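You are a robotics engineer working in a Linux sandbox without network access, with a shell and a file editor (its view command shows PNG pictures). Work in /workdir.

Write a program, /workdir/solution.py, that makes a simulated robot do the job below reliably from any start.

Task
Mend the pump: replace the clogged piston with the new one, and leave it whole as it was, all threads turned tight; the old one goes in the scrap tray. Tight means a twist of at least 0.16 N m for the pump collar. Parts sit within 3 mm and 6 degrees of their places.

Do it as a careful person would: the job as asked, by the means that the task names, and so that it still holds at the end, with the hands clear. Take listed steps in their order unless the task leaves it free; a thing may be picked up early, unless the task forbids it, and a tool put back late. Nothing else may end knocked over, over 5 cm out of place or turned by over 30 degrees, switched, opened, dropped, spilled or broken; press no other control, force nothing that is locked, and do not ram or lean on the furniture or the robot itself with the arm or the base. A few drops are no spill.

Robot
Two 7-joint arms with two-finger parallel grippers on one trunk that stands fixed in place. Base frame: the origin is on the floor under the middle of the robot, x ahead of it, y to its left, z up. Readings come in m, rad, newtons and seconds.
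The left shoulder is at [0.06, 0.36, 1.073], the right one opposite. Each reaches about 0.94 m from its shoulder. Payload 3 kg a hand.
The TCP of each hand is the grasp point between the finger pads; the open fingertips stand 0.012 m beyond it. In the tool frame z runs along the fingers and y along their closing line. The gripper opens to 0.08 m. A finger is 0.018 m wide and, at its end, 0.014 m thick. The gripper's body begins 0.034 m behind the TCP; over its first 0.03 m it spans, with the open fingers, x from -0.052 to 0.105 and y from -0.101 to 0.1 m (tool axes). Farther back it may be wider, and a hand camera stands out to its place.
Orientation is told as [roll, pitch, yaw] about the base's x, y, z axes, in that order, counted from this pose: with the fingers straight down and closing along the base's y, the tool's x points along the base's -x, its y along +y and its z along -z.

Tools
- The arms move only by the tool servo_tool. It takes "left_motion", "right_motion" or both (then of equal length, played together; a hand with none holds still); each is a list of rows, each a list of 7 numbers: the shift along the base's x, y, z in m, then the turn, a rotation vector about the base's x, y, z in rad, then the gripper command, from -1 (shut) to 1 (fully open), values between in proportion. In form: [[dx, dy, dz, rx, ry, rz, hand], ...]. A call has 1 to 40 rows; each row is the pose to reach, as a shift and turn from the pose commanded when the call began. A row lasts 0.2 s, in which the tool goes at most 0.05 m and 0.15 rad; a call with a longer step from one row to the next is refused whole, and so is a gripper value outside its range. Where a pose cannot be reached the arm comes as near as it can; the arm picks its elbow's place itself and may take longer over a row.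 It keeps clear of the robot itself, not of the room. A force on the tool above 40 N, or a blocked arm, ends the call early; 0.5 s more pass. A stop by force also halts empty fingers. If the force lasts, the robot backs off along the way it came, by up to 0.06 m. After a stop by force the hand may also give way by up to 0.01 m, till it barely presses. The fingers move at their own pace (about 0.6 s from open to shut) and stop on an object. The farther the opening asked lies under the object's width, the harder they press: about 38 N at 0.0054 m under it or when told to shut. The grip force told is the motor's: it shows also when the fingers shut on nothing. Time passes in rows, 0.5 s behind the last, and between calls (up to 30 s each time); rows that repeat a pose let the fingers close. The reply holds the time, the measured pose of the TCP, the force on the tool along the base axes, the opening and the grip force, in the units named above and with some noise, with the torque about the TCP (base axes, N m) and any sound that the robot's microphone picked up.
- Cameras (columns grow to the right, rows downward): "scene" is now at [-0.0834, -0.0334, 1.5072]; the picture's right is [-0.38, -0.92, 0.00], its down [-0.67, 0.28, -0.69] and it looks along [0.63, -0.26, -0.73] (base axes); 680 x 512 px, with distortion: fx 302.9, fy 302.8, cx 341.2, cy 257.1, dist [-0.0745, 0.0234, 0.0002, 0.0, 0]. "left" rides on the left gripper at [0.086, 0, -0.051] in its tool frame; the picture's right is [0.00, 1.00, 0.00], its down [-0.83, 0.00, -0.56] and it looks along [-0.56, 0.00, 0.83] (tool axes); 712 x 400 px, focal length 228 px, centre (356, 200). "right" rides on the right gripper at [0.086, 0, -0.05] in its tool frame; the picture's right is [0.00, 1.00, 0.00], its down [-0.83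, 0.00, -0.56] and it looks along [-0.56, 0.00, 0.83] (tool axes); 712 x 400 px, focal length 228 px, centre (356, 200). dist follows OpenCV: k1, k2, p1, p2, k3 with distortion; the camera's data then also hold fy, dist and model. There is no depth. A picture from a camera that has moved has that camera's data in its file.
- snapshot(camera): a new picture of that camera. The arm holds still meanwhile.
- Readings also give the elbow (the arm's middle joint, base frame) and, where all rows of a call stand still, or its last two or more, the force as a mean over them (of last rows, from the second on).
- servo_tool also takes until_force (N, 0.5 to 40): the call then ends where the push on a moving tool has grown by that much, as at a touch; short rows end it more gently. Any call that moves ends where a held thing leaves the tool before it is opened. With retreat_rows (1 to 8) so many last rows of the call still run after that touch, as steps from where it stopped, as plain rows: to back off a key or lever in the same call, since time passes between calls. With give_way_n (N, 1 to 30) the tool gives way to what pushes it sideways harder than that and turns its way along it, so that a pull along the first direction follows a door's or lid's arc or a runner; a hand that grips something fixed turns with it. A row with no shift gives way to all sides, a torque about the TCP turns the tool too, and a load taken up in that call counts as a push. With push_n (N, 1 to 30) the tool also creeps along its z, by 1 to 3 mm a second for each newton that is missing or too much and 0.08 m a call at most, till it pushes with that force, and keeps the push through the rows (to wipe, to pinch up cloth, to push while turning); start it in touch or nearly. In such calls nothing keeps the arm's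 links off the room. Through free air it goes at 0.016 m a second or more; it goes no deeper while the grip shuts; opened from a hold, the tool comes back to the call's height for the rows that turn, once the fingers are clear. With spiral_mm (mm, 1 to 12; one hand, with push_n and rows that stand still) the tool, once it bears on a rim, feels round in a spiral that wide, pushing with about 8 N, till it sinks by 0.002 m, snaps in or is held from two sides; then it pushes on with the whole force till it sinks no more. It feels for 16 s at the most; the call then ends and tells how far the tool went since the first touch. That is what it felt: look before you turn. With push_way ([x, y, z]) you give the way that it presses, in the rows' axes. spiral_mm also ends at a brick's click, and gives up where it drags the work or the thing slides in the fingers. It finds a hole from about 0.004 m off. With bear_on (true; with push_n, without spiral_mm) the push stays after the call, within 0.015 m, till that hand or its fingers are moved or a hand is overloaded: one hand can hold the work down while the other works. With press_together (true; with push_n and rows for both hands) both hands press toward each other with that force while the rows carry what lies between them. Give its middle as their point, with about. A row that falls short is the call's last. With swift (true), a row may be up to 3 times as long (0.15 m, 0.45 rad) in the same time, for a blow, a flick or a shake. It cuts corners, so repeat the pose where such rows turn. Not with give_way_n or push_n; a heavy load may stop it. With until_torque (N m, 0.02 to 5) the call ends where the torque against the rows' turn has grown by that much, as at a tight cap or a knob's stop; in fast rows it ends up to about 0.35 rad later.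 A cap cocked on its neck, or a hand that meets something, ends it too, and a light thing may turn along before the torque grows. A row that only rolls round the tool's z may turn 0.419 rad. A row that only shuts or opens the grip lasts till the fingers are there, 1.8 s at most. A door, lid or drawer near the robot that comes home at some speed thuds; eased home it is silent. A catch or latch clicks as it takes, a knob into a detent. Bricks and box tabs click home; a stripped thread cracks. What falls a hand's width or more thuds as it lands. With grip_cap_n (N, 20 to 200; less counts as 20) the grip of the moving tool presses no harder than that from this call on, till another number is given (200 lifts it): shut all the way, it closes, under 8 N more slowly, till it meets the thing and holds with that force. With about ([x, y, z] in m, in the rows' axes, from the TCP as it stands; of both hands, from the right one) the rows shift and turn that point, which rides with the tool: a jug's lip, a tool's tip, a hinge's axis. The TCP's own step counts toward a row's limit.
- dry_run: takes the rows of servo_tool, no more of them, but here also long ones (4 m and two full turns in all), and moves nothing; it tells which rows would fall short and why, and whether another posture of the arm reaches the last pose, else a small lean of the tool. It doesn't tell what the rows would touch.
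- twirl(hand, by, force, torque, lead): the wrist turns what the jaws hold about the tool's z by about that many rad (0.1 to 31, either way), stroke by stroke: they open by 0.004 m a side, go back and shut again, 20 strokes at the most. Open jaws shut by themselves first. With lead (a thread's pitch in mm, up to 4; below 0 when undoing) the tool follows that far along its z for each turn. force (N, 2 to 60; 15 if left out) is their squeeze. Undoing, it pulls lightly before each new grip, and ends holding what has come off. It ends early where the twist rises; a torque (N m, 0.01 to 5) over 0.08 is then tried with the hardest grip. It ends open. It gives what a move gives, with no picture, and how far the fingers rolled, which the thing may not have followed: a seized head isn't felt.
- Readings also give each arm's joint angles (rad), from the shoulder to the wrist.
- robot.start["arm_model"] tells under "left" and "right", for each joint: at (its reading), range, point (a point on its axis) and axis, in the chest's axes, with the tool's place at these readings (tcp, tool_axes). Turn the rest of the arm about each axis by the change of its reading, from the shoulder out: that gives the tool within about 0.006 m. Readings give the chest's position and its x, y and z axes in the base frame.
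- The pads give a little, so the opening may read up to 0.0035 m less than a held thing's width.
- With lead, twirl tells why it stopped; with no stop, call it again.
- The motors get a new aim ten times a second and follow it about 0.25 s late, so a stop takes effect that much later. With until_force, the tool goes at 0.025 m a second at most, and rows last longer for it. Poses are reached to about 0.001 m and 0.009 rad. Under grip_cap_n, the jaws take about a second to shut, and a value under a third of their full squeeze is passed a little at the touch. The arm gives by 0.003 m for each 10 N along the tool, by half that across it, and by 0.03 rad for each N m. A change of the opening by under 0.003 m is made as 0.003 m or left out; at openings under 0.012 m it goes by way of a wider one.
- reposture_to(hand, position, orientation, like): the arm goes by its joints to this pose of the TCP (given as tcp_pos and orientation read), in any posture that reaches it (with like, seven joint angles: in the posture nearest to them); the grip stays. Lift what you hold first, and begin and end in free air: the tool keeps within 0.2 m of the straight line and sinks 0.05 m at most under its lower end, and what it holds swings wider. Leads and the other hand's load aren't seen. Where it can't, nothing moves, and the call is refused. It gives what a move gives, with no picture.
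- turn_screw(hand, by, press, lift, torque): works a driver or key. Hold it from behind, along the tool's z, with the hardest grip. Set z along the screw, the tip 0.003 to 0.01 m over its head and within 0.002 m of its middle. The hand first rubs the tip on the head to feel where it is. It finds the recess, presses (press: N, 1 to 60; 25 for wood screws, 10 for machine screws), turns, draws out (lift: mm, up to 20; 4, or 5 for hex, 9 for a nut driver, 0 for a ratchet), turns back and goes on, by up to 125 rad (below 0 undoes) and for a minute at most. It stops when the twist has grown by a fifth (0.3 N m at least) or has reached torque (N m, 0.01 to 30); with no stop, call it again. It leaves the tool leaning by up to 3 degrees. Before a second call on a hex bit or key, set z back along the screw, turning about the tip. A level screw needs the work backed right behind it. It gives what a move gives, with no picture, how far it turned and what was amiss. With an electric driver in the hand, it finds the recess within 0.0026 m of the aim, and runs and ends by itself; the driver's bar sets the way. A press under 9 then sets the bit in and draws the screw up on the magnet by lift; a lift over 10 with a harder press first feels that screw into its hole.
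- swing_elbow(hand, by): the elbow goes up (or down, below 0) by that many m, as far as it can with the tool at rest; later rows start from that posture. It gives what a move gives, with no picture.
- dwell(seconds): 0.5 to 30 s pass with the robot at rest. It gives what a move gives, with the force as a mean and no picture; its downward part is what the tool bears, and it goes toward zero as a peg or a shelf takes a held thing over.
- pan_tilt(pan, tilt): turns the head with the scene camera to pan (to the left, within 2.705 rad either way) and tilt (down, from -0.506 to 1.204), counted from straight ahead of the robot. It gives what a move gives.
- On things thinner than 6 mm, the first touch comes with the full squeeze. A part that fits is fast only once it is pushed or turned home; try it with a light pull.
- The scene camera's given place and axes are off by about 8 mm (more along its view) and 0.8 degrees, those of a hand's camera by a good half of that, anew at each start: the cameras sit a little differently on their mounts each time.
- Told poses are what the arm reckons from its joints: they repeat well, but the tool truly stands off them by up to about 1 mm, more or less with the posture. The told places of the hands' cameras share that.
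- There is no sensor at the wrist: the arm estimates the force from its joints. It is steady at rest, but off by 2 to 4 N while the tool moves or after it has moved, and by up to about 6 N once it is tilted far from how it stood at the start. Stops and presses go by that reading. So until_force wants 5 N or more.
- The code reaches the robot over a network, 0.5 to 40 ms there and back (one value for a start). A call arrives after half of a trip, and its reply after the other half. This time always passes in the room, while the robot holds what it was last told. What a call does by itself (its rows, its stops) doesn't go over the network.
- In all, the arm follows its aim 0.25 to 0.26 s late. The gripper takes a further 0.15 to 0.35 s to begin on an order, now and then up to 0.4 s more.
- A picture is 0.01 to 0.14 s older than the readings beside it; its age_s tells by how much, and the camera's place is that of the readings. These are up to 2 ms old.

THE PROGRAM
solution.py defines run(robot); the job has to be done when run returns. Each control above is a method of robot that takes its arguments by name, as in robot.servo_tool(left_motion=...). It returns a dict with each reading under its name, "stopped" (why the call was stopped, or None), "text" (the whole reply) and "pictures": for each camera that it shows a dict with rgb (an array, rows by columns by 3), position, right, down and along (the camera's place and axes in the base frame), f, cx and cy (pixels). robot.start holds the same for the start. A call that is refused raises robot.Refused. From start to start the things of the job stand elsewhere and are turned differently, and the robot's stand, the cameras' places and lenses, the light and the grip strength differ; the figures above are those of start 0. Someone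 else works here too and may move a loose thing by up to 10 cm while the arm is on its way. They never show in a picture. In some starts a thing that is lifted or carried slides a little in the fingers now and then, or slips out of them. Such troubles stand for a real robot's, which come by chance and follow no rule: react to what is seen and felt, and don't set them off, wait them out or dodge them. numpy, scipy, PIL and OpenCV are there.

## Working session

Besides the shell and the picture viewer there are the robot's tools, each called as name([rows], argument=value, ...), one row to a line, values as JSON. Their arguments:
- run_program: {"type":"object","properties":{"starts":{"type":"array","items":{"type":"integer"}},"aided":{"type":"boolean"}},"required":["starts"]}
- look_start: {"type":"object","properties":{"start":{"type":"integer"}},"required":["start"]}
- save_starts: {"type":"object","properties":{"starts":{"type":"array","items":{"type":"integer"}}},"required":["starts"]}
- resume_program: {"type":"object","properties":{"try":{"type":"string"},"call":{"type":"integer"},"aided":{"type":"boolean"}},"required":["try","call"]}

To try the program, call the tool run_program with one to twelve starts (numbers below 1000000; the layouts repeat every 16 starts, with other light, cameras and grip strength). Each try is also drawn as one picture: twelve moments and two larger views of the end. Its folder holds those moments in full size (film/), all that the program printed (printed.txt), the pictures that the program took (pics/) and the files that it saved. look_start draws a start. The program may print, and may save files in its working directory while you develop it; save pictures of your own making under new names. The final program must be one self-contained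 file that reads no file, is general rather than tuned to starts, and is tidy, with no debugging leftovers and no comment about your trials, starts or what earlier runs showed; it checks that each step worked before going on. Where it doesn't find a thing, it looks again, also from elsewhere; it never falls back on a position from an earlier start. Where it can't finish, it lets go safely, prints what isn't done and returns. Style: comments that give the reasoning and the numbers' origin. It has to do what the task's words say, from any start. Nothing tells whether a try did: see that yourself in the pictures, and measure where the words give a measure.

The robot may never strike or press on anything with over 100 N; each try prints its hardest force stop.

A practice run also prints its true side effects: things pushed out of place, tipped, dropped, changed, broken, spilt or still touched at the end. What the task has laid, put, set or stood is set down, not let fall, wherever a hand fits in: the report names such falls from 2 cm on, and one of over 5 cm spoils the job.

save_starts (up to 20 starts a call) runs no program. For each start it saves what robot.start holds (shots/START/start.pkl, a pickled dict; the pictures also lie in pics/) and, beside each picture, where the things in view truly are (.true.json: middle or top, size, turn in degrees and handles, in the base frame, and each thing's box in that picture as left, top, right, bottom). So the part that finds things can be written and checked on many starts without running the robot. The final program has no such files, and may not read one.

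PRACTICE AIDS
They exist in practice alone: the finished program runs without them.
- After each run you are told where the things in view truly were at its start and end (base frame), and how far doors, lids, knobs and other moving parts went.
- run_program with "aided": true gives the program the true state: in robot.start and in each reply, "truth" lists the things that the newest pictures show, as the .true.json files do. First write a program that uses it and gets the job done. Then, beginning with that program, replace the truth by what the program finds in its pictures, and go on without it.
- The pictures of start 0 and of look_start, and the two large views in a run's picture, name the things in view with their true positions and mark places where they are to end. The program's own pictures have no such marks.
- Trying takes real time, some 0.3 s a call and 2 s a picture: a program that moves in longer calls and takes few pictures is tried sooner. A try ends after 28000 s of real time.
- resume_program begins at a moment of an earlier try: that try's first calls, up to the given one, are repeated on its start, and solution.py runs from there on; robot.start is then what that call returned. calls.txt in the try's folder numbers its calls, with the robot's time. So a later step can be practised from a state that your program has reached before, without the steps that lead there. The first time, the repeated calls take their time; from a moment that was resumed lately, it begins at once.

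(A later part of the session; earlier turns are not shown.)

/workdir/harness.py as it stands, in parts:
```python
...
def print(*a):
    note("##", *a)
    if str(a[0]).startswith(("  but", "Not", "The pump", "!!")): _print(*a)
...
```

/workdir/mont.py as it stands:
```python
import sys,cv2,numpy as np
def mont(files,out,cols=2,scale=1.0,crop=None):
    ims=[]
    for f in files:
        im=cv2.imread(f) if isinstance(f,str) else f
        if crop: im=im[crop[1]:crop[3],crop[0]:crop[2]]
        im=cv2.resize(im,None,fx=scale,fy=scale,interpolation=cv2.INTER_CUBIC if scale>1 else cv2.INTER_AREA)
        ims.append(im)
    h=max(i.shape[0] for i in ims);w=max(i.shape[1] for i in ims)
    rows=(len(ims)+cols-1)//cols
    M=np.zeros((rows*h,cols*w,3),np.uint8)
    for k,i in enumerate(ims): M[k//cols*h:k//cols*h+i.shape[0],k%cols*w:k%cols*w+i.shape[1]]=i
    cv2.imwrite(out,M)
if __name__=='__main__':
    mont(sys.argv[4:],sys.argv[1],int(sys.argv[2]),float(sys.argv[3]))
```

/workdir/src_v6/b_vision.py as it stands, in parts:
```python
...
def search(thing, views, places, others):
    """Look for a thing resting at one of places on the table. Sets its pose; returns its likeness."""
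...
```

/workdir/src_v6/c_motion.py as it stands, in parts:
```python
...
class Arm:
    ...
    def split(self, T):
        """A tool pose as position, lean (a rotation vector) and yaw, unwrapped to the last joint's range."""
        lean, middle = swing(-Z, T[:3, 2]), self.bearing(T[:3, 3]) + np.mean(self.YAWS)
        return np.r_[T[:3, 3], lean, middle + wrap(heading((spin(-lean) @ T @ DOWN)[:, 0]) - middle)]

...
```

View /workdir/v/a.png

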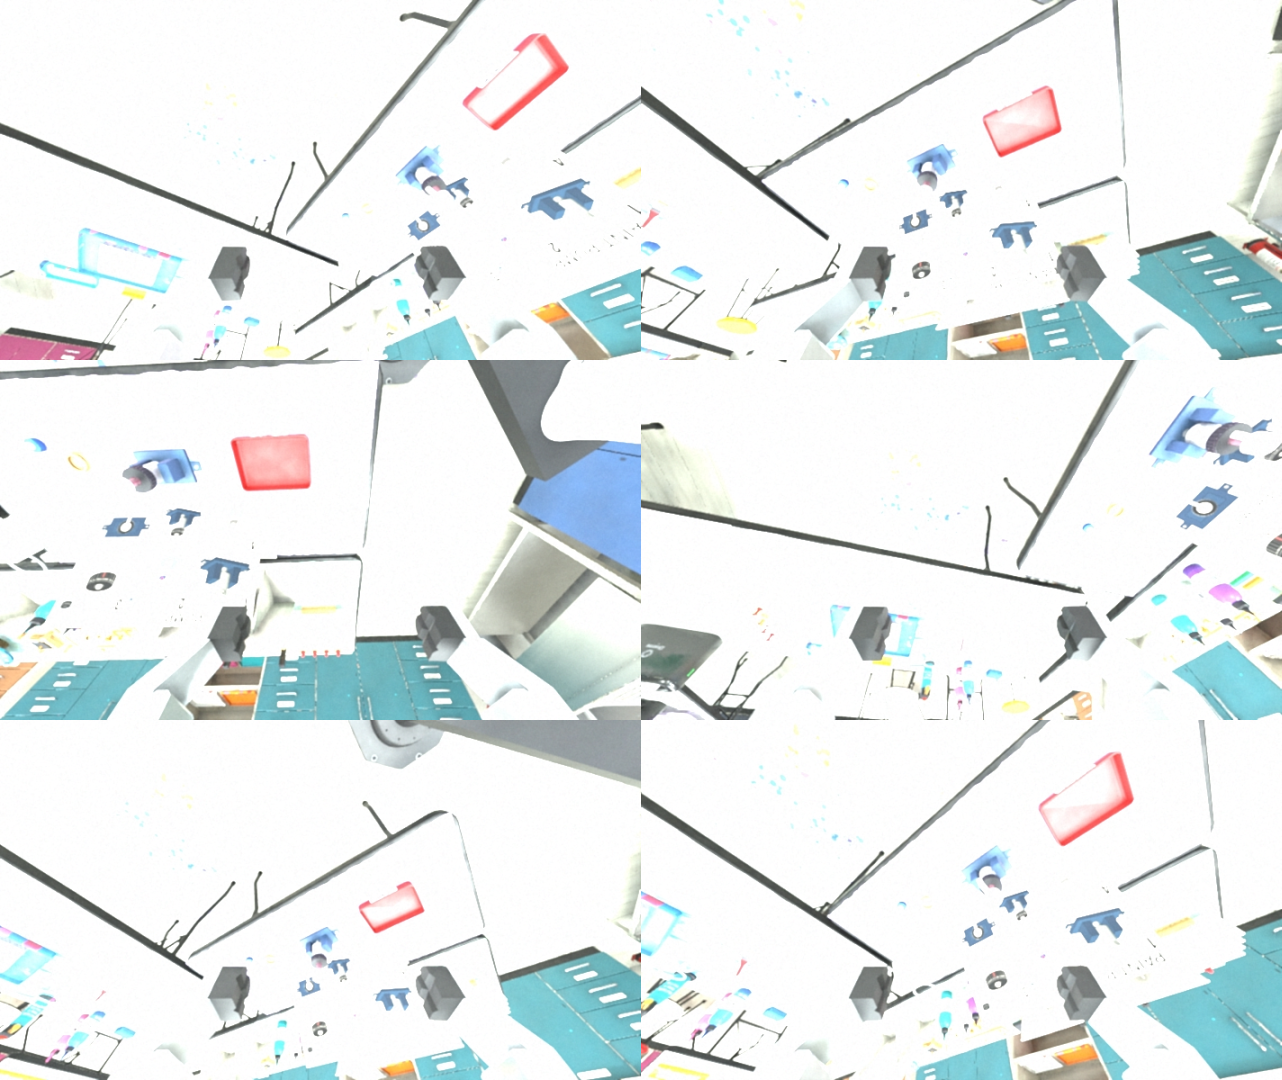

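```bash
cd /workdir && python3 - <<'EOF'
import glob,cv2,numpy as np
from mont import mont
mont([f'runs/040_start5014/pics/000_{c}.png' for c in ('right','left','scene')],'v/a.png',2,0.8)
# brightness of the start picture against that of the later ones, over all runs
seen={}
for d in sorted(glob.glob('runs/*_start*')):
    s=int(d.split('start')[1]);F=sorted((f for f in glob.glob(d+'/pics/*_right.png')),key=lambda f:int(f.split('/')[-1].split('_')[0]))
    if len(F)>3 and '000_' in F[0]:
        a,b=cv2.imread(F[0]),cv2.imread(F[2]);seen[s]=(a.mean(),np.median(a),b.mean(),(b.min(2)>248).mean())
print(len(seen))
for s,v in sorted(seen.items(),key=lambda t:-t[1][2])[:10]+sorted(seen.items(),key=lambda t:t[1][2])[:4]: print(s,s%16,np.round(v,2))
A=np.array(list(seen.values()));print(np.percentile(A,[5,50,95],axis=0).round(1))
EOF
ls shots | wc -l
```

```text
109
5014 6 [241.14 255.   234.8    0.76]
5009 1 [1.4570e+02 1.5500e+02 1.6791e+02 2.0000e-02]
38 6 [1.5760e+02 1.6200e+02 1.6502e+02 1.0000e-02]
210 2 [174.11 188.   164.18   0.  ]
206 14 [1.5998e+02 1.6700e+02 1.6096e+02 1.0000e-02]
207 15 [156.72 164.   158.24   0.  ]
29 13 [177.18 189.   156.29   0.  ]
102 6 [153.43 161.   156.21   0.  ]
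13 13 [157.12 162.   152.1    0.  ]
5010 2 [140.62 147.   151.37   0.  ]
111 15 [114.62 121.   101.78   0.  ]
83 3 [107.38 112.   102.01   0.  ]
5015 7 [123.55 132.   104.94   0.  ]
49 1 [110.73 115.   108.56   0.  ]
[[114.6 119.  111.6   0. ]
 [133.5 140.  130.8   0. ]
 [159.  165.8 157.5   0. ]]
18
```

View /workdir/v/a.png

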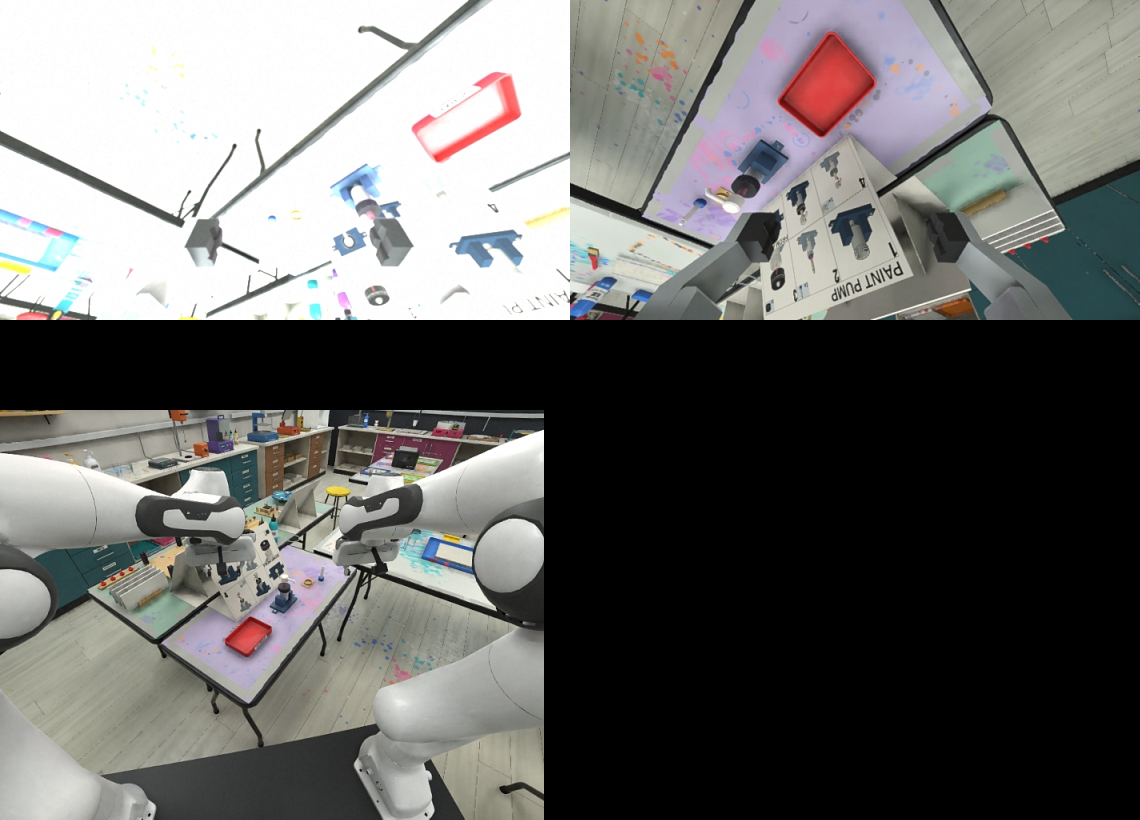

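```bash
cd /workdir && cat > t49.py <<'EOF'
import glob,cv2,numpy as np,re
S={}
for f in glob.glob('runs/*_start*/pics/000_*.png')+glob.glob('shots/*/pics/000_*.png'):
    s=int(re.search(r'(?:start|shots/)(\d+)/',f)[1]);c=f.split('_')[-1][:-4]
    if (s,c) not in S: a=cv2.imread(f);S[s,c]=(np.median(a),(a.min(2)>248).mean())
for c in 'right','left','scene':
    L=sorted((v[0],s,round(v[1],2)) for (s,k),v in S.items() if k==c)
    print(c,len(L),'darkest',[(int(a),s) for a,s,_ in L[:3]],'brightest',[(int(a),s,float(b)) for a,s,b in L[-6:]])
EOF
python3 t49.py
```

```text
right 117 darkest [(112, 83), (115, 49), (115, 86)] brightest [(167, 206, 0.01), (171, 205, 0.01), (182, 322, 0.02), (188, 210, 0.03), (189, 29, 0.05), (255, 5014, 0.85)]
left 117 darkest [(84, 15), (96, 53), (97, 57)] brightest [(160, 210, 0.0), (161, 109, 0.01), (164, 29, 0.03), (165, 3, 0.03), (173, 9, 0.03), (181, 49, 0.06)]
scene 117 darkest [(99, 41), (104, 203), (115, 51)] brightest [(164, 13, 0.01), (165, 206, 0.02), (165, 210, 0.04), (168, 38, 0.04), (169, 90, 0.08), (176, 81, 0.02)]
```

save_starts(starts=[5014,5030,5046,5062,5078,5094,5110,5126,5142,5158,5174,5190,5206,5222,5238,5254,5270,5286,5302,5318])

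```text
shots/5014: start.pkl, pics/000_scene.true.json, pics/000_right.true.json, pics/000_left.true.json
shots/5030: start.pkl, pics/000_scene.true.json, pics/000_right.true.json, pics/000_left.true.json
shots/5046: start.pkl, pics/000_scene.true.json, pics/000_right.true.json, pics/000_left.true.json
shots/5062: start.pkl, pics/000_scene.true.json, pics/000_right.true.json, pics/000_left.true.json
shots/5078: start.pkl, pics/000_scene.true.json, pics/000_right.true.json, pics/000_left.true.json
shots/5094: start.pkl, pics/000_scene.true.json, pics/000_right.true.json, pics/000_left.true.json
shots/5110: start.pkl, pics/000_scene.true.json, pics/000_right.true.json, pics/000_left.true.json
shots/5126: start.pkl, pics/000_scene.true.json, pics/000_right.true.json, pics/000_left.true.json
shots/5142: start.pkl, pics/000_scene.true.json, pics/000_right.true.json, pics/000_left.true.json
shots/5158: start.pkl, pics/000_scene.true.json, pics/000_right.true.json, pics/000_left.true.json
shots/5174: start.pkl, pics/000_scene.true.json, pics/000_right.true.json, pics/000_left.true.json
shots/5190: start.pkl, pics/000_scene.true.json, pics/000_right.true.json, pics/000_left.true.json
shots/5206: start.pkl, pics/000_scene.true.json, pics/000_right.true.json, pics/000_left.true.json
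shots/5222: start.pkl, pics/000_scene.true.json, pics/000_right.true.json, pics/000_left.true.json
shots/5238: start.pkl, pics/000_scene.true.json, pics/000_right.true.json, pics/000_left.true.json
shots/5254: start.pkl, pics/000_scene.true.json, pics/000_right.true.json, pics/000_left.true.json
shots/5270: start.pkl, pics/000_scene.true.json, pics/000_right.true.json, pics/000_left.true.json
shots/5286: start.pkl, pics/000_scene.true.json, pics/000_right.true.json, pics/000_left.true.json
shots/5302: start.pkl, pics/000_scene.true.json, pics/000_right.true.json, pics/000_left.true.json
shots/5318: start.pkl, pics/000_scene.true.json, pics/000_right.true.json, pics/000_left.true.json
```

```bash
cd /workdir; md5sum solution.py solution_v6.py; wc solution.py; ls; cd src; ls; cat t49.py 2>/dev/null || cat ../t49.py
```

```text
3a0aa7d0531fe323a8fb9cd0849e84fa  solution.py
3a0aa7d0531fe323a8fb9cd0849e84fa  solution_v6.py
 1666 11047 85783 solution.py
ba.py
build.sh
d0.pkl
ds.py
dv.py
e1.py
e2.py
e2base.py
e3.py
ed.py
final.py
final_solution.py
harness.py
lib.py
m1.py
m2.py
mont.py
notes.py
pics
rp.py
runs
shots
solution.py
solution_v6.py
src
src_v1
src_v2
src_v3
src_v4
src_v5
src_v6
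start0
t1.py
t10.py
t11.py
t12.py
t13.py
t14.py
t15.py
t16.py
t17.py
t18.py
t19.py
t2.py
t20.py
t21.py
t22.py
t23.py
t24.py
t25.py
t26.py
t27.py
t28.py
t29.py
t3.py
t30.py
t31.py
t32.py
t33.py
t34.py
t35.py
t36.py
t37.py
t38.py
t39.py
t4.py
t40.py
t41.py
t42.py
t43.py
t44.py
t45.py
t46.py
t47.py
t48.py
t49.py
t5.py
t6.py
t7.py
t8.py
t9.py
unused.py
v
vt.py
x_diag.py
x_drag.py
x_drop.py
x_drop2.py
x_flip.py
x_flip2.py
x_reach.py
x_scan.py
x_servo.py
a_geom.py
a_things.py
b_vision.py
c_motion.py
d_scene.py
e_hand.py
f_job.py
head.txt
import glob,cv2,numpy as np,re
S={}
for f in glob.glob('runs/*_start*/pics/000_*.png')+glob.glob('shots/*/pics/000_*.png'):
    s=int(re.search(r'(?:start|shots/)(\d+)/',f)[1]);c=f.split('_')[-1][:-4]
    if (s,c) not in S: a=cv2.imread(f);S[s,c]=(np.median(a),(a.min(2)>248).mean())
for c in 'right','left','scene':
    L=sorted((v[0],s,round(v[1],2)) for (s,k),v in S.items() if k==c)
    print(c,len(L),'darkest',[(int(a),s) for a,s,_ in L[:3]],'brightest',[(int(a),s,float(b)) for a,s,b in L[-6:]])
```

```bash
cd /workdir; python3 t49.py; ls shots | tr '\n' ' '; python3 -c "
import cv2,numpy as np,glob
for f in glob.glob('shots/5014/pics/*.png')+glob.glob('runs/*start5014/pics/*.png'):
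    a=cv2.imread(f);print(f,np.median(a),(a.min(2)>248).mean().round(2))
"
```

```text
right 136 darkest [(105, 5142), (112, 83), (114, 5206)] brightest [(167, 5318, 0.03), (171, 205, 0.01), (182, 322, 0.02), (188, 210, 0.03), (189, 29, 0.05), (255, 5014, 0.85)]
left 136 darkest [(84, 15), (96, 53), (97, 57)] brightest [(165, 3, 0.03), (168, 5302, 0.0), (173, 9, 0.03), (173, 5190, 0.0), (181, 49, 0.06), (211, 5318, 0.09)]
scene 136 darkest [(99, 41), (104, 203), (106, 5286)] brightest [(165, 206, 0.02), (165, 210, 0.04), (165, 5254, 0.07), (168, 38, 0.04), (169, 90, 0.08), (176, 81, 0.02)]
0 1 10 11 12 13 14 15 2 29 3 4 45 5 5014 5030 5046 5062 5078 5094 5110 5126 5142 5158 5174 5190 5206 5222 5238 5254 5270 5286 5302 5318 6 7 8 9 shots/5014/pics/000_scene.png 146.0 0.01
shots/5014/pics/000_left.png 154.0 0.0
shots/5014/pics/000_right.png 255.0 0.85
runs/040_start5014/pics/012_right.png 254.0 0.62
runs/040_start5014/pics/000_scene.png 146.0 0.01
runs/040_start5014/pics/018_right.png 254.0 0.78
runs/040_start5014/pics/000_left.png 154.0 0.0
runs/040_start5014/pics/021_right.png 255.0 0.79
runs/040_start5014/pics/016_right.png 255.0 0.8
runs/040_start5014/pics/000_right.png 255.0 0.85
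runs/040_start5014/pics/009_right.png 254.0 0.76
runs/040_start5014/pics/007_right.png 255.0 0.83
```

```bash
cd /workdir; python3 -c "
import cv2,numpy as np,glob
fs=sorted(glob.glob('runs/040_start5014/pics/*_right.png'))+['runs/040_start5014/pics/000_left.png']
ims=[cv2.imread(f) for f in fs]
while len(ims)%2: ims.append(np.zeros_like(ims[0]))
cv2.imwrite('v/blown.png',np.vstack([np.hstack(ims[i:i+2]) for i in range(0,len(ims),2)]))
print(fs)
"; cat shots/5014/pics/000_right.json; cat runs/040_start5014/printed.txt
```

```text
['runs/040_start5014/pics/000_right.png', 'runs/040_start5014/pics/007_right.png', 'runs/040_start5014/pics/009_right.png', 'runs/040_start5014/pics/012_right.png', 'runs/040_start5014/pics/016_right.png', 'runs/040_start5014/pics/018_right.png', 'runs/040_start5014/pics/021_right.png', 'runs/040_start5014/pics/000_left.png']
{"position": [0.4338, -0.4079, 1.12], "right": [0.0018, 1.0, 0.0009], "down": [0.8275, -0.002, 0.5615], "along": [0.5615, -0.0002, -0.8275], "f": 227.8, "cx": 356.0, "cy": 200.0, "age_s": 0.029}find the pump
Not finished, because the pump is not to be seen. Still to do: find the pump, and all after it.
```

View /workdir/v/blown.png

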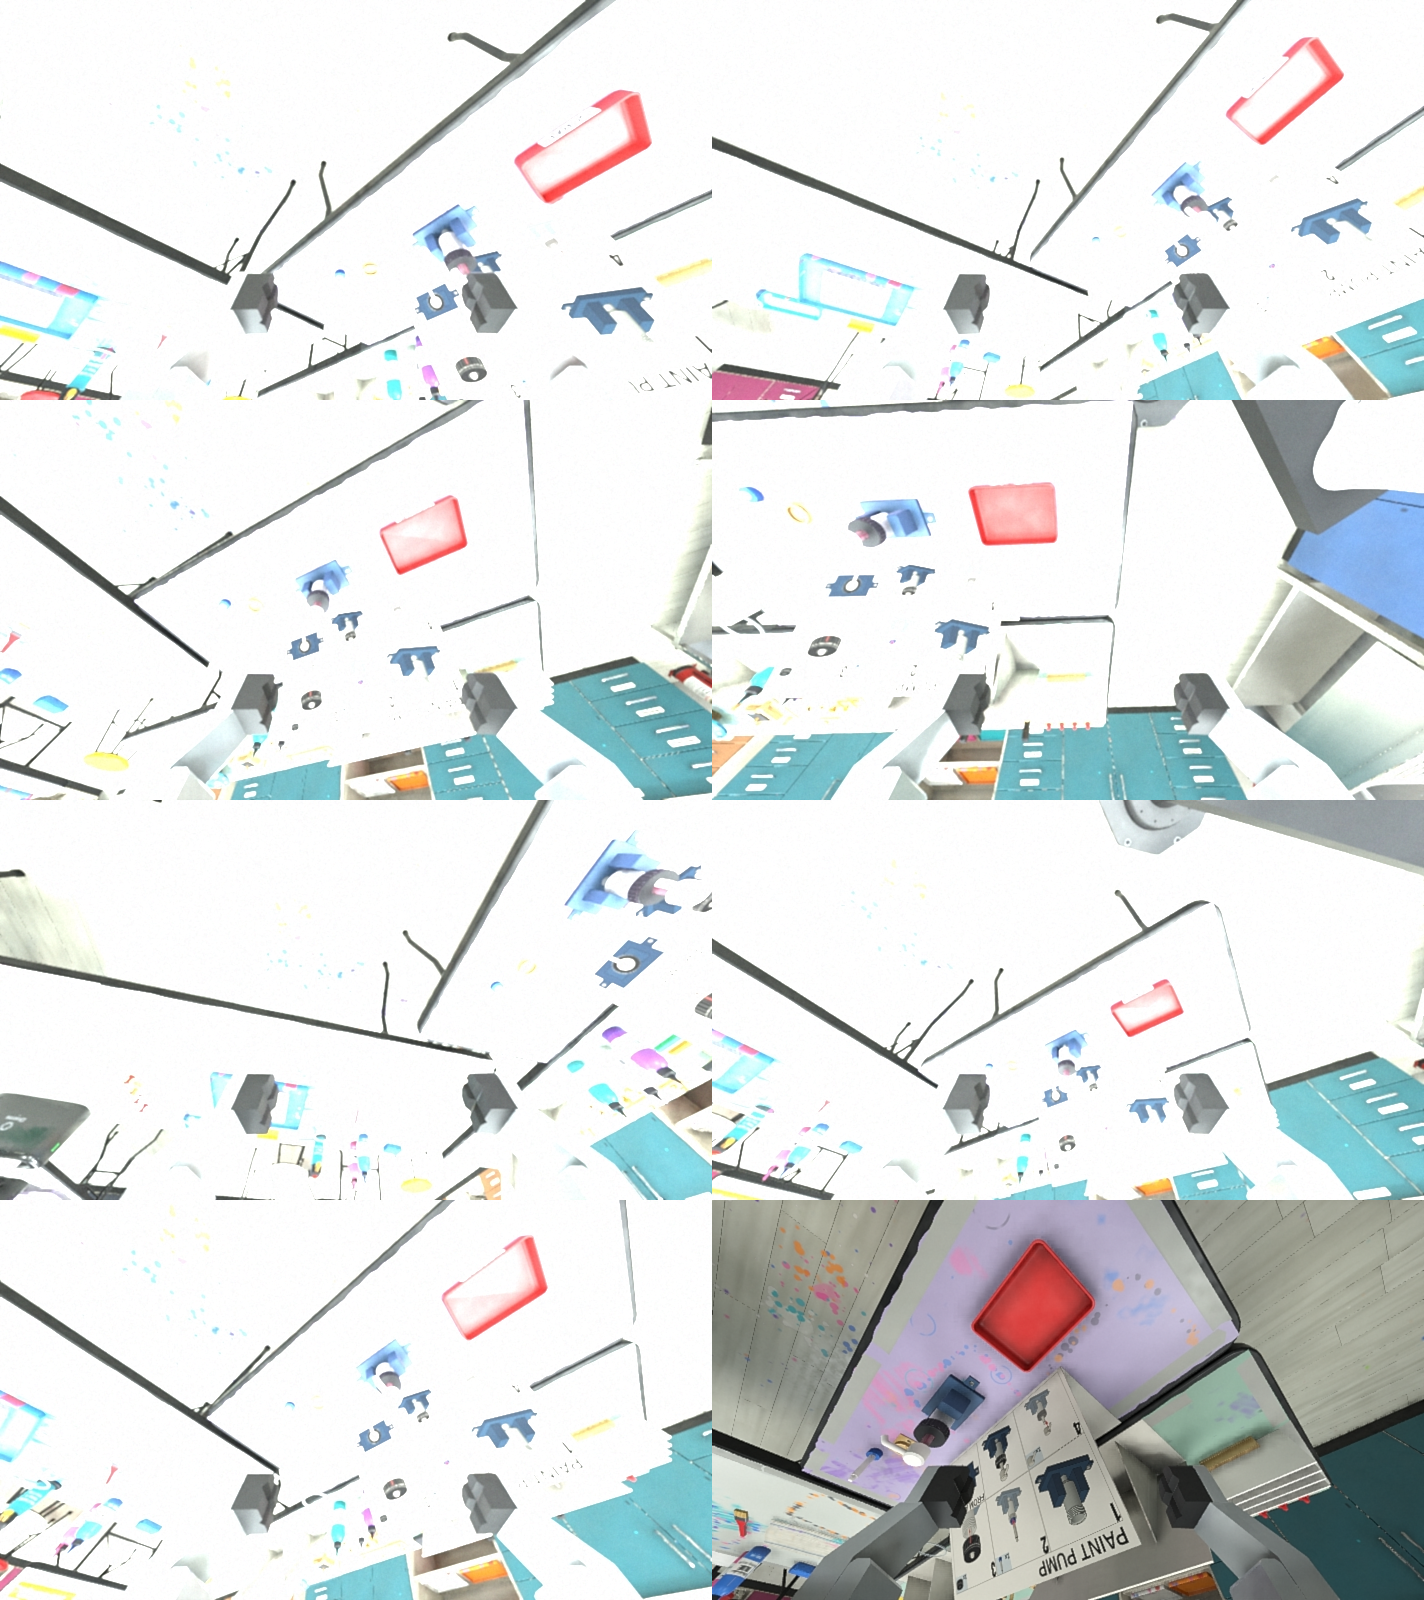

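```bash
cd /workdir; grep -n -i -E "truth|aided|debug|trial|earlier run|pickle|open\(|imwrite|imread|TODO|practice" solution.py; echo ---; grep -n -i -E "\bstarts?\b|\btries\b|\bruns\b" solution.py; echo ---; sed -n 1,60p solution.py; python3 -m py_compile solution.py && echo compiled
```

```text
---
529:    # tape does not: it runs on in two opposite directions.
543:            tries = []
549:                tries.append((match.max(), nudged(turn, middles[match >= 0.97 * match.max()].mean(0)) @ pose(-middle)))
550:            tries.sort(key=lambda t: -t[0])
551:            for _, thing.T in tries[:1] if lean in (0, np.pi) else tries[:8:2]:
701:        self.robot, self.side, self.reading, self.gap = robot, side, robot.start, FULLY_OPEN
751:    def path(self, start, goal, step=0.03):
752:        """Poses from start to goal; the yaw goes the way round that the last joint allows."""
753:        a, b = self.split(start), self.split(goal)
757:    def rows(self, start, poses):
758:        """Rows that lead from start through poses, with the turns unwrapped."""
761:            short = rotvec(T @ inverse(start))
763:            rows.append([*map(float, T[:3, 3] - start[:3, 3]), *map(float, turn), 2 * self.gap / FULLY_OPEN - 1])
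768:        start = self.tool
769:        rows = self.rows(start, self.path(start, goal)[::-3][::-1])
896:        arm, start = self.arm, self.arm.tool
897:        path = arm.path(start, goal, 0.015)
898:        near, far = sorted((apply(inverse(self.holder.T), T[:3, 3]) for T in (start, goal)), key=lambda p: norm(p[:2]))
904:                path = arm.path(start, via, 0.015) + arm.path(via, goal, 0.015)[1:]
985:        tries = [spout_match(pump.T @ pose(self.head.seat * Z, a * Z)) for a in np.arange(0, 2 * np.pi, 0.3)]
986:        _, self.head.T = max(tries, key=lambda t: t[0])
1308:        start = arm.tool
1310:        part.T = nudged(part.T, (arm.tool - start)[:3, 3] * (1, 1, 0))
---
"""Mend the paint pump: swap its clogged piston for the new one and put it together again.

In the leaflet's order: pull the head off, unscrew the collar, lift the clogged
piston into the scrap tray, put the new one in, screw the collar on till it is
tight, and snap the head on with its spout as it was.

The right arm does the work. Its camera finds the things by laying models of
them on the edges in its pictures; the last millimetres are found by touch.
Each step is checked, and the next one is chosen from what was last seen.
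"""
from collections import namedtuple
from contextlib import suppress
from functools import lru_cache
from itertools import product

import cv2
import numpy as np
from scipy import ndimage
from scipy.spatial.transform import Rotation

# ----------------------------------------------------------------------------
# Geometry. A pose is a 4x4 matrix; lengths are in m, angles in rad.
# ----------------------------------------------------------------------------
X, Y, Z = np.eye(3)


def pose(place=(0, 0, 0), turn=(0, 0, 0)):
    """Pose from a position and a rotation (vector or matrix)."""
    turn = np.asarray(turn, float)
    T = np.eye(4)
    T[:3, :3] = turn if turn.ndim == 2 else cv2.Rodrigues(turn)[0]
    T[:3, 3] = place
    return T


def spin(turn):
    return pose(turn=turn)


def apply(T, points):
    return np.asarray(points) @ T[:3, :3].T + T[:3, 3]


def inverse(T):
    return pose(-T[:3, :3].T @ T[:3, 3], T[:3, :3].T)


def rotvec(T):
    return Rotation.from_matrix(T[:3, :3]).as_rotvec()


def norm(v):
    return np.linalg.norm(v, axis=-1)


def angle(a, b):
    return np.arctan2(norm(np.cross(a, b)), np.dot(a, b))


def swing(a, b):
compiled
```

run_program(starts=[70401,70418,70435,70452,70469,70486,70503,70520,70537,70554,70571,70588])

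```text
start 70401: the program ran to its end; ended at 525 s after 318 calls; force stops 0; side effects: none; picture: runs/042_start70401/film.png
truly, at the start (base frame, m): new piston middle [0.671, -0.097, 0.782], turned 163.0 degrees; pump collar middle [0.75, -0.01, 0.834], turned 0.0 degrees; pump head middle [0.75, -0.03, 0.884], turned 0.0 degrees; clogged piston middle [0.75, -0.01, 0.84], turned 0.0 degrees; scrap top [0.49, -0.01, 0.744], turned 0.0 degrees; leaflet middle [0.729, 0.175, 0.873], turned 3.0 degrees; leaflet middle [0.705, 0.401, 0.873], turned 180.0 degrees
truly, at the end (base frame, m): new piston middle [0.749, -0.011, 0.841], turned 163.0 degrees; pump collar middle [0.75, -0.01, 0.834], turned -157.0 degrees; pump head middle [0.75, -0.03, 0.884], turned 0.0 degrees; clogged piston middle [0.49, -0.008, 0.786], turned 21.0 degrees; scrap top [0.49, -0.01, 0.744], turned 0.0 degrees; leaflet middle [0.729, 0.175, 0.873], turned 3.0 degrees; scrap tray middle [0.49, -0.01, 0.755], turned 0.0 degrees; splash guard middle [0.41, 0.542, 0.793], turned 180.0 degrees; splash guard middle [0.41, 0.577, 0.793], turned 180.0 degrees; splash guard middle [0.41, 0.612, 0.793], turned 180.0 degrees; splash guard middle [0.41, 0.647, 0.793], turned 180.0 degrees
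find the pump
take the head off
put the head by
unscrew the collar
put the collar by
put the clogged piston in the tray
put the new piston in
put the collar on
tighten the collar
press the head on
  but: stopped in row 2 (right hand): the held thing left the tool; the commanded pose is now the measured one
get clear
press the head on
look the work over
The pump is mended and the clogged piston is in the scrap tray.

start 70418: the program ran to its end; ended at 531 s after 312 calls; force stops 0; side effects: none; picture: runs/042_start70418/film.png
truly, at the start (base frame, m): new piston middle [0.891, -0.462, 0.782], turned 105.0 degrees; pump collar middle [0.7, -0.29, 0.834], turned -45.0 degrees; pump head middle [0.686, -0.304, 0.884], turned -45.0 degrees; clogged piston middle [0.7, -0.29, 0.84], turned -45.0 degrees; scrap top [0.516, -0.106, 0.744], turned -45.0 degrees; leaflet middle [0.791, -0.128, 0.873], turned -46.0 degrees; scrap tray middle [0.516, -0.106, 0.755], turned -45.0 degrees
truly, at the end (base frame, m): new piston middle [0.701, -0.29, 0.841], turned -40.0 degrees; pump collar middle [0.7, -0.29, 0.834], turned 165.0 degrees; pump head middle [0.686, -0.304, 0.884], turned -45.0 degrees; clogged piston middle [0.518, -0.104, 0.786], turned -25.0 degrees; scrap top [0.516, -0.106, 0.744], turned -45.0 degrees; leaflet middle [0.791, -0.128, 0.873], turned -46.0 degrees; scrap tray middle [0.516, -0.106, 0.755], turned -45.0 degrees
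find the pump
take the head off
put the head by
unscrew the collar
put the collar by
put the clogged piston in the tray
put the new piston in
put the collar on
  but: the collar is no longer where it was
get clear
put the collar on
tighten the collar
press the head on
look the work over
The pump is mended and the clogged piston is in the scrap tray.

start 70435: the program ran to its end; ended at 435 s after 275 calls; force stops 0; side effects: none; picture: runs/042_start70435/film.png
truly, at the start (base frame, m): new piston middle [0.855, -0.22, 0.782], turned -111.0 degrees; pump collar middle [0.7, -0.11, 0.834], turned 0.0 degrees; pump head middle [0.7, -0.13, 0.884], turned 0.0 degrees; clogged piston middle [0.7, -0.11, 0.84], turned 0.0 degrees; scrap top [0.44, -0.11, 0.744], turned 0.0 degrees; scrap tray middle [0.44, -0.11, 0.755], turned 0.0 degrees; leaflet middle [0.706, 0.085, 0.873], turned -1.0 degrees; leaflet middle [0.655, 0.301, 0.873], turned -180.0 degrees
truly, at the end (base frame, m): new piston middle [0.7, -0.11, 0.84], turned 105.0 degrees; pump collar middle [0.7, -0.11, 0.834], turned -145.0 degrees; pump head middle [0.7, -0.13, 0.884], turned -1.0 degrees; clogged piston middle [0.44, -0.108, 0.786], turned 10.0 degrees; scrap top [0.44, -0.11, 0.744], turned 0.0 degrees; leaflet middle [0.706, 0.085, 0.873], turned -1.0 degrees; scrap tray middle [0.44, -0.11, 0.755], turned 0.0 degrees; splash guard middle [0.36, 0.512, 0.793], turned -180.0 degrees; splash guard middle [0.36, 0.478, 0.793], turned -180.0 degrees; splash guard middle [0.36, 0.547, 0.793], turned -180.0 degrees; splash guard middle [0.36, 0.443, 0.793], turned -180.0 degrees
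find the pump
take the head off
put the head by
unscrew the collar
put the collar by
put the clogged piston in the tray
put the new piston in
put the collar on
tighten the collar
press the head on
look the work over
The pump is mended and the clogged piston is in the scrap tray.

start 70452: the program ran to its end; ended at 434 s after 272 calls; force stops 0; side effects: none; picture: runs/042_start70452/film.png
truly, at the start (base frame, m): new piston middle [0.827, 0.01, 0.782], turned -38.0 degrees; pump collar middle [0.7, -0.01, 0.834], turned 0.0 degrees; pump head middle [0.7, -0.03, 0.884], turned 0.0 degrees; clogged piston middle [0.7, -0.01, 0.84], turned 0.0 degrees; scrap top [0.44, -0.01, 0.744], turned 0.0 degrees; leaflet middle [0.679, 0.175, 0.873], turned 0.0 degrees; leaflet middle [0.655, 0.401, 0.873], turned -180.0 degrees; scrap tray middle [0.44, -0.01, 0.755], turned 0.0 degrees
truly, at the end (base frame, m): new piston middle [0.7, -0.01, 0.84], turned -136.0 degrees; pump collar middle [0.7, -0.01, 0.834], turned -145.0 degrees; pump head middle [0.7, -0.03, 0.884], turned 0.0 degrees; clogged piston middle [0.439, -0.009, 0.786], turned 9.0 degrees; scrap top [0.44, -0.01, 0.744], turned 0.0 degrees; leaflet middle [0.679, 0.175, 0.873], turned 0.0 degrees; scrap tray middle [0.44, -0.01, 0.755], turned 0.0 degrees; splash guard middle [0.36, 0.543, 0.793], turned -180.0 degrees; splash guard middle [0.36, 0.578, 0.793], turned -180.0 degrees; splash guard middle [0.36, 0.612, 0.793], turned -180.0 degrees; splash guard middle [0.36, 0.647, 0.793], turned -180.0 degrees
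find the pump
take the head off
put the head by
unscrew the collar
put the collar by
put the clogged piston in the tray
put the new piston in
put the collar on
tighten the collar
press the head on
look the work over
The pump is mended and the clogged piston is in the scrap tray.

start 70469: the program ran to its end; ended at 438 s after 278 calls; force stops 0; side effects: none; picture: runs/042_start70469/film.png
truly, at the start (base frame, m): new piston middle [0.673, -0.159, 0.782], turned 135.0 degrees; pump collar middle [0.7, -0.06, 0.834], turned 0.0 degrees; pump head middle [0.7, -0.08, 0.884], turned 0.0 degrees; clogged piston middle [0.7, -0.06, 0.84], turned 0.0 degrees; scrap top [0.44, -0.06, 0.744], turned 0.0 degrees; leaflet middle [0.655, 0.351, 0.873], turned -180.0 degrees; leaflet middle [0.793, 0.095, 0.873], turned 0.0 degrees; scrap tray middle [0.44, -0.06, 0.755], turned 0.0 degrees
truly, at the end (base frame, m): new piston middle [0.7, -0.06, 0.841], turned 144.0 degrees; pump collar middle [0.7, -0.06, 0.834], turned -160.0 degrees; pump head middle [0.7, -0.08, 0.884], turned 0.0 degrees; clogged piston middle [0.44, -0.059, 0.786], turned 20.0 degrees; scrap top [0.44, -0.06, 0.744], turned 0.0 degrees; leaflet middle [0.793, 0.095, 0.873], turned 0.0 degrees; scrap tray middle [0.44, -0.06, 0.755], turned 0.0 degrees; splash guard middle [0.36, 0.493, 0.793], turned -180.0 degrees; splash guard middle [0.36, 0.528, 0.793], turned -180.0 degrees; splash guard middle [0.36, 0.562, 0.793], turned -180.0 degrees; splash guard middle [0.36, 0.597, 0.793], turned -180.0 degrees
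find the pump
take the head off
put the head by
unscrew the collar
put the collar by
put the clogged piston in the tray
put the new piston in
put the collar on
tighten the collar
press the head on
look the work over
The pump is mended and the clogged piston is in the scrap tray.

start 70486: the program ran to its end; ended at 521 s after 325 calls; force stops 0; side effects: none; picture: runs/042_start70486/film.png
truly, at the start (base frame, m): new piston middle [0.917, -0.451, 0.782], turned -111.0 degrees; pump collar middle [0.771, -0.219, 0.834], turned -45.0 degrees; pump head middle [0.757, -0.233, 0.884], turned -45.0 degrees; clogged piston middle [0.771, -0.219, 0.84], turned -45.0 degrees; scrap top [0.587, -0.035, 0.744], turned -45.0 degrees; scrap tray middle [0.587, -0.035, 0.755], turned -45.0 degrees; leaflet middle [0.898, -0.08, 0.873], turned -46.0 degrees
truly, at the end (base frame, m): new piston middle [0.771, -0.22, 0.84], turned 163.0 degrees; pump collar middle [0.771, -0.219, 0.834], turned 159.0 degrees; pump head middle [0.757, -0.233, 0.884], turned -45.0 degrees; clogged piston middle [0.593, -0.036, 0.755], turned 142.0 degrees; scrap top [0.587, -0.035, 0.744], turned -45.0 degrees; leaflet middle [0.898, -0.08, 0.873], turned -46.0 degrees; scrap tray middle [0.587, -0.035, 0.755], turned -45.0 degrees
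find the pump
take the head off
put the head by
unscrew the collar
put the collar by
put the clogged piston in the tray
  but: stopped in row 16 (right hand): the held thing left the tool; the commanded pose is now the measured one
get clear
put the clogged piston in the tray
put the new piston in
put the collar on
tighten the collar
press the head on
look the work over
The pump is mended and the clogged piston is in the scrap tray.

start 70503: the program ran to its end; ended at 512 s after 311 calls; force stops 0; side effects: none; picture: runs/042_start70503/film.png
truly, at the start (base frame, m): new piston middle [0.771, -0.29, 0.782], turned 175.0 degrees; pump collar middle [0.7, -0.21, 0.834], turned 0.0 degrees; pump head middle [0.7, -0.23, 0.884], turned 0.0 degrees; clogged piston middle [0.7, -0.21, 0.84], turned 0.0 degrees; scrap top [0.44, -0.21, 0.744], turned 0.0 degrees; leaflet middle [0.6, -0.017, 0.873], turned 1.0 degrees; scrap tray middle [0.44, -0.21, 0.755], turned 0.0 degrees; splash guard middle [0.36, 0.343, 0.793], turned -180.0 degrees
truly, at the end (base frame, m): new piston middle [0.699, -0.21, 0.841], turned -157.0 degrees; pump collar middle [0.7, -0.21, 0.834], turned 169.0 degrees; pump head middle [0.7, -0.23, 0.884], turned 0.0 degrees; clogged piston middle [0.439, -0.211, 0.786], turned 10.0 degrees; scrap top [0.44, -0.21, 0.744], turned 0.0 degrees; leaflet middle [0.6, -0.017, 0.873], turned 1.0 degrees; scrap tray middle [0.44, -0.21, 0.755], turned 0.0 degrees; splash guard middle [0.36, 0.447, 0.793], turned -180.0 degrees; splash guard middle [0.36, 0.412, 0.793], turned -180.0 degrees; splash guard middle [0.36, 0.378, 0.793], turned -180.0 degrees; splash guard middle [0.36, 0.343, 0.793], turned -180.0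 degrees
find the pump
take the head off
put the head by
  but: stopped in row 19 (right hand): the held thing left the tool; the commanded pose is now the measured one
get clear
unscrew the collar
put the collar by
put the clogged piston in the tray
put the new piston in
put the collar on
tighten the collar
press the head on
look the work over
The pump is mended and the clogged piston is in the scrap tray.

start 70520: the program ran to its end; ended at 598 s after 361 calls; force stops 0; side effects: none; picture: runs/042_start70520/film.png
truly, at the start (base frame, m): new piston middle [0.764, -0.144, 0.782], turned -147.0 degrees; pump collar middle [0.7, -0.06, 0.834], turned 0.0 degrees; pump head middle [0.7, -0.08, 0.884], turned 0.0 degrees; clogged piston middle [0.7, -0.06, 0.84], turned 0.0 degrees; scrap top [0.44, -0.06, 0.744], turned 0.0 degrees; leaflet middle [0.701, 0.127, 0.873], turned 3.0 degrees; leaflet middle [0.655, 0.351, 0.873], turned 180.0 degrees; scrap tray middle [0.44, -0.06, 0.755], turned 0.0 degrees
truly, at the end (base frame, m): new piston middle [0.7, -0.06, 0.84], turned 24.0 degrees; pump collar middle [0.7, -0.06, 0.834], turned -155.0 degrees; pump head middle [0.7, -0.08, 0.884], turned -1.0 degrees; clogged piston middle [0.44, -0.059, 0.786], turned 20.0 degrees; scrap top [0.44, -0.06, 0.744], turned 0.0 degrees; leaflet middle [0.701, 0.127, 0.873], turned 3.0 degrees; scrap tray middle [0.44, -0.06, 0.755], turned 0.0 degrees; splash guard middle [0.36, 0.492, 0.793], turned 180.0 degrees; splash guard middle [0.36, 0.527, 0.793], turned 180.0 degrees; splash guard middle [0.36, 0.562, 0.793], turned 180.0 degrees; splash guard middle [0.36, 0.597, 0.793], turned 180.0 degrees
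find the pump
take the head off
put the head by
unscrew the collar
put the collar by
put the clogged piston in the tray
put the new piston in
  but: stopped in row 20 (right hand): the held thing left the tool; the commanded pose is now the measured one
get clear
put the new piston in
put the collar on
tighten the collar
press the head on
look the work over
The pump is mended and the clogged piston is in the scrap tray.

start 70537: the program ran to its end; ended at 477 s after 300 calls; force stops 0; side effects: none; picture: runs/042_start70537/film.png
truly, at the start (base frame, m): new piston middle [0.859, 0.037, 0.782], turned -146.0 degrees; pump collar middle [0.7, -0.01, 0.834], turned 0.0 degrees; pump head middle [0.7, -0.03, 0.884], turned 0.0 degrees; clogged piston middle [0.7, -0.01, 0.84], turned 0.0 degrees; scrap top [0.44, -0.01, 0.744], turned 0.0 degrees; leaflet middle [0.684, 0.181, 0.873], turned 1.0 degrees; leaflet middle [0.655, 0.401, 0.873], turned -180.0 degrees; scrap tray middle [0.44, -0.01, 0.755], turned 0.0 degrees
truly, at the end (base frame, m): new piston middle [0.7, -0.009, 0.841], turned 123.0 degrees; pump collar middle [0.7, -0.01, 0.834], turned -143.0 degrees; pump head middle [0.7, -0.03, 0.884], turned 0.0 degrees; clogged piston middle [0.439, -0.009, 0.786], turned 10.0 degrees; scrap top [0.44, -0.01, 0.744], turned 0.0 degrees; leaflet middle [0.684, 0.181, 0.873], turned 1.0 degrees; scrap tray middle [0.44, -0.01, 0.755], turned 0.0 degrees; splash guard middle [0.36, 0.543, 0.793], turned -180.0 degrees; splash guard middle [0.36, 0.578, 0.793], turned -180.0 degrees; splash guard middle [0.36, 0.612, 0.793], turned -180.0 degrees; splash guard middle [0.36, 0.647, 0.793], turned -180.0 degrees
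find the pump
take the head off
put the head by
unscrew the collar
put the collar by
put the clogged piston in the tray
put the new piston in
put the collar on
tighten the collar
press the head on
  but: the head is no longer where it was
get clear
press the head on
look the work over
The pump is mended and the clogged piston is in the scrap tray.

start 70554: the program ran to its end; ended at 494 s after 303 calls; force stops 0; side effects: none; picture: runs/042_start70554/film.png
truly, at the start (base frame, m): new piston middle [0.791, -0.565, 0.782], turned 118.0 degrees; pump collar middle [0.7, -0.29, 0.834], turned -45.0 degrees; pump head middle [0.686, -0.304, 0.884], turned -45.0 degrees; clogged piston middle [0.7, -0.29, 0.84], turned -45.0 degrees; scrap top [0.516, -0.106, 0.744], turned -45.0 degrees; scrap tray middle [0.516, -0.106, 0.755], turned -45.0 degrees
truly, at the end (base frame, m): new piston middle [0.7, -0.29, 0.84], turned 144.0 degrees; pump collar middle [0.7, -0.29, 0.834], turned -173.0 degrees; pump head middle [0.686, -0.304, 0.884], turned -46.0 degrees; clogged piston middle [0.519, -0.103, 0.786], turned -25.0 degrees; scrap top [0.516, -0.106, 0.744], turned -45.0 degrees; leaflet middle [0.821, -0.14, 0.873], turned -44.0 degrees; scrap tray middle [0.516, -0.106, 0.755], turned -45.0 degrees
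find the pump
take the head off
put the head by
unscrew the collar
put the collar by
put the clogged piston in the tray
put the new piston in
put the collar on
  but: the collar is no longer where it was
get clear
put the collar on
tighten the collar
press the head on
look the work over
The pump is mended and the clogged piston is in the scrap tray.

start 70571: the program ran to its end; ended at 465 s after 293 calls; force stops 0; side effects: none; picture: runs/042_start70571/film.png
truly, at the start (base frame, m): new piston middle [0.824, -0.252, 0.782], turned -31.0 degrees; pump collar middle [0.7, -0.16, 0.834], turned 0.0 degrees; pump head middle [0.7, -0.18, 0.884], turned 0.0 degrees; clogged piston middle [0.7, -0.16, 0.84], turned 0.0 degrees; scrap top [0.44, -0.16, 0.744], turned 0.0 degrees; leaflet middle [0.655, 0.251, 0.873], turned -180.0 degrees; leaflet middle [0.744, 0.025, 0.873], turned -3.0 degrees; scrap tray middle [0.44, -0.16, 0.755], turned 0.0 degrees; splash guard middle [0.36, 0.393, 0.793], turned -180.0 degrees
truly, at the end (base frame, m): new piston middle [0.699, -0.16, 0.841], turned -23.0 degrees; pump collar middle [0.7, -0.16, 0.834], turned -153.0 degrees; pump head middle [0.7, -0.18, 0.884], turned 0.0 degrees; clogged piston middle [0.44, -0.159, 0.786], turned 10.0 degrees; scrap top [0.44, -0.16, 0.744], turned 0.0 degrees; leaflet middle [0.744, 0.025, 0.873], turned -3.0 degrees; scrap tray middle [0.44, -0.16, 0.755], turned 0.0 degrees; splash guard middle [0.36, 0.497, 0.793], turned -180.0 degrees; splash guard middle [0.36, 0.462, 0.793], turned -180.0 degrees; splash guard middle [0.36, 0.428, 0.793], turned -180.0 degrees; splash guard middle [0.36, 0.393, 0.793], turned -180.0 degrees
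find the pump
take the head off
put the head by
unscrew the collar
put the collar by
put the clogged piston in the tray
put the new piston in
put the collar on
tighten the collar
press the head on
look the work over
The pump is mended and the clogged piston is in the scrap tray.

start 70588: the program ran to its end; ended at 446 s after 284 calls; force stops 0; side effects: none; picture: runs/042_start70588/film.png
truly, at the start (base frame, m): new piston middle [0.81, -0.057, 0.782], turned 133.0 degrees; pump collar middle [0.7, -0.01, 0.834], turned 0.0 degrees; pump head middle [0.7, -0.03, 0.884], turned 0.0 degrees; clogged piston middle [0.7, -0.01, 0.84], turned 0.0 degrees; scrap top [0.44, -0.01, 0.744], turned 0.0 degrees; leaflet middle [0.621, 0.176, 0.873], turned 2.0 degrees; leaflet middle [0.655, 0.401, 0.873], turned -180.0 degrees
truly, at the end (base frame, m): new piston middle [0.7, -0.01, 0.84], turned 32.0 degrees; pump collar middle [0.7, -0.01, 0.834], turned -147.0 degrees; pump head middle [0.7, -0.03, 0.884], turned 0.0 degrees; clogged piston middle [0.439, -0.008, 0.786], turned 9.0 degrees; scrap top [0.44, -0.01, 0.744], turned 0.0 degrees; leaflet middle [0.621, 0.176, 0.873], turned 2.0 degrees; scrap tray middle [0.44, -0.01, 0.755], turned 0.0 degrees; splash guard middle [0.36, 0.543, 0.793], turned -180.0 degrees; splash guard middle [0.36, 0.578, 0.793], turned -180.0 degrees; splash guard middle [0.36, 0.612, 0.793], turned -180.0 degrees; splash guard middle [0.36, 0.647, 0.793], turned -180.0 degrees
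find the pump
take the head off
put the head by
unscrew the collar
put the collar by
put the clogged piston in the tray
put the new piston in
put the collar on
tighten the collar
press the head on
look the work over
The pump is mended and the clogged piston is in the scrap tray.
```

```bash
cd /workdir; ls runs/042_start70401 runs/042_start70401/film; python3 -c "
import cv2,glob,numpy as np
print(cv2.imread('runs/042_start70401/film.png').shape)
"; for d in runs/042_start*; do echo $d $(grep -c twirl $d/calls.txt) ; grep twirl $d/calls.txt | tail -1 | cut -c1-260; done
```

```text
runs/042_start70401:
calls.txt
film
film.png
pics
printed.txt
solution.py

runs/042_start70401/film:
00_0s.png
01_27s.png
02_52s.png
03_82s.png
04_104s.png
05_137s.png
06_171s.png
07_214s.png
08_267s.png
09_338s.png
10_441s.png
11_525s.png
(1000, 1280, 3)
runs/042_start70401 2
234 397.6 s twirl
runs/042_start70418 4
262 468.2 s twirl
runs/042_start70435 1
226 373.3 s twirl
runs/042_start70452 1
223 369.9 s twirl
runs/042_start70469 1
225 371.8 s twirl
runs/042_start70486 2
276 458.4 s twirl
runs/042_start70503 2
235 408.1 s twirl
runs/042_start70520 1
312 536.0 s twirl
runs/042_start70537 1
224 369.0 s twirl
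runs/042_start70554 2
253 430.2 s twirl
runs/042_start70571 2
244 402.5 s twirl
runs/042_start70588 1
235 382.1 s twirl
```

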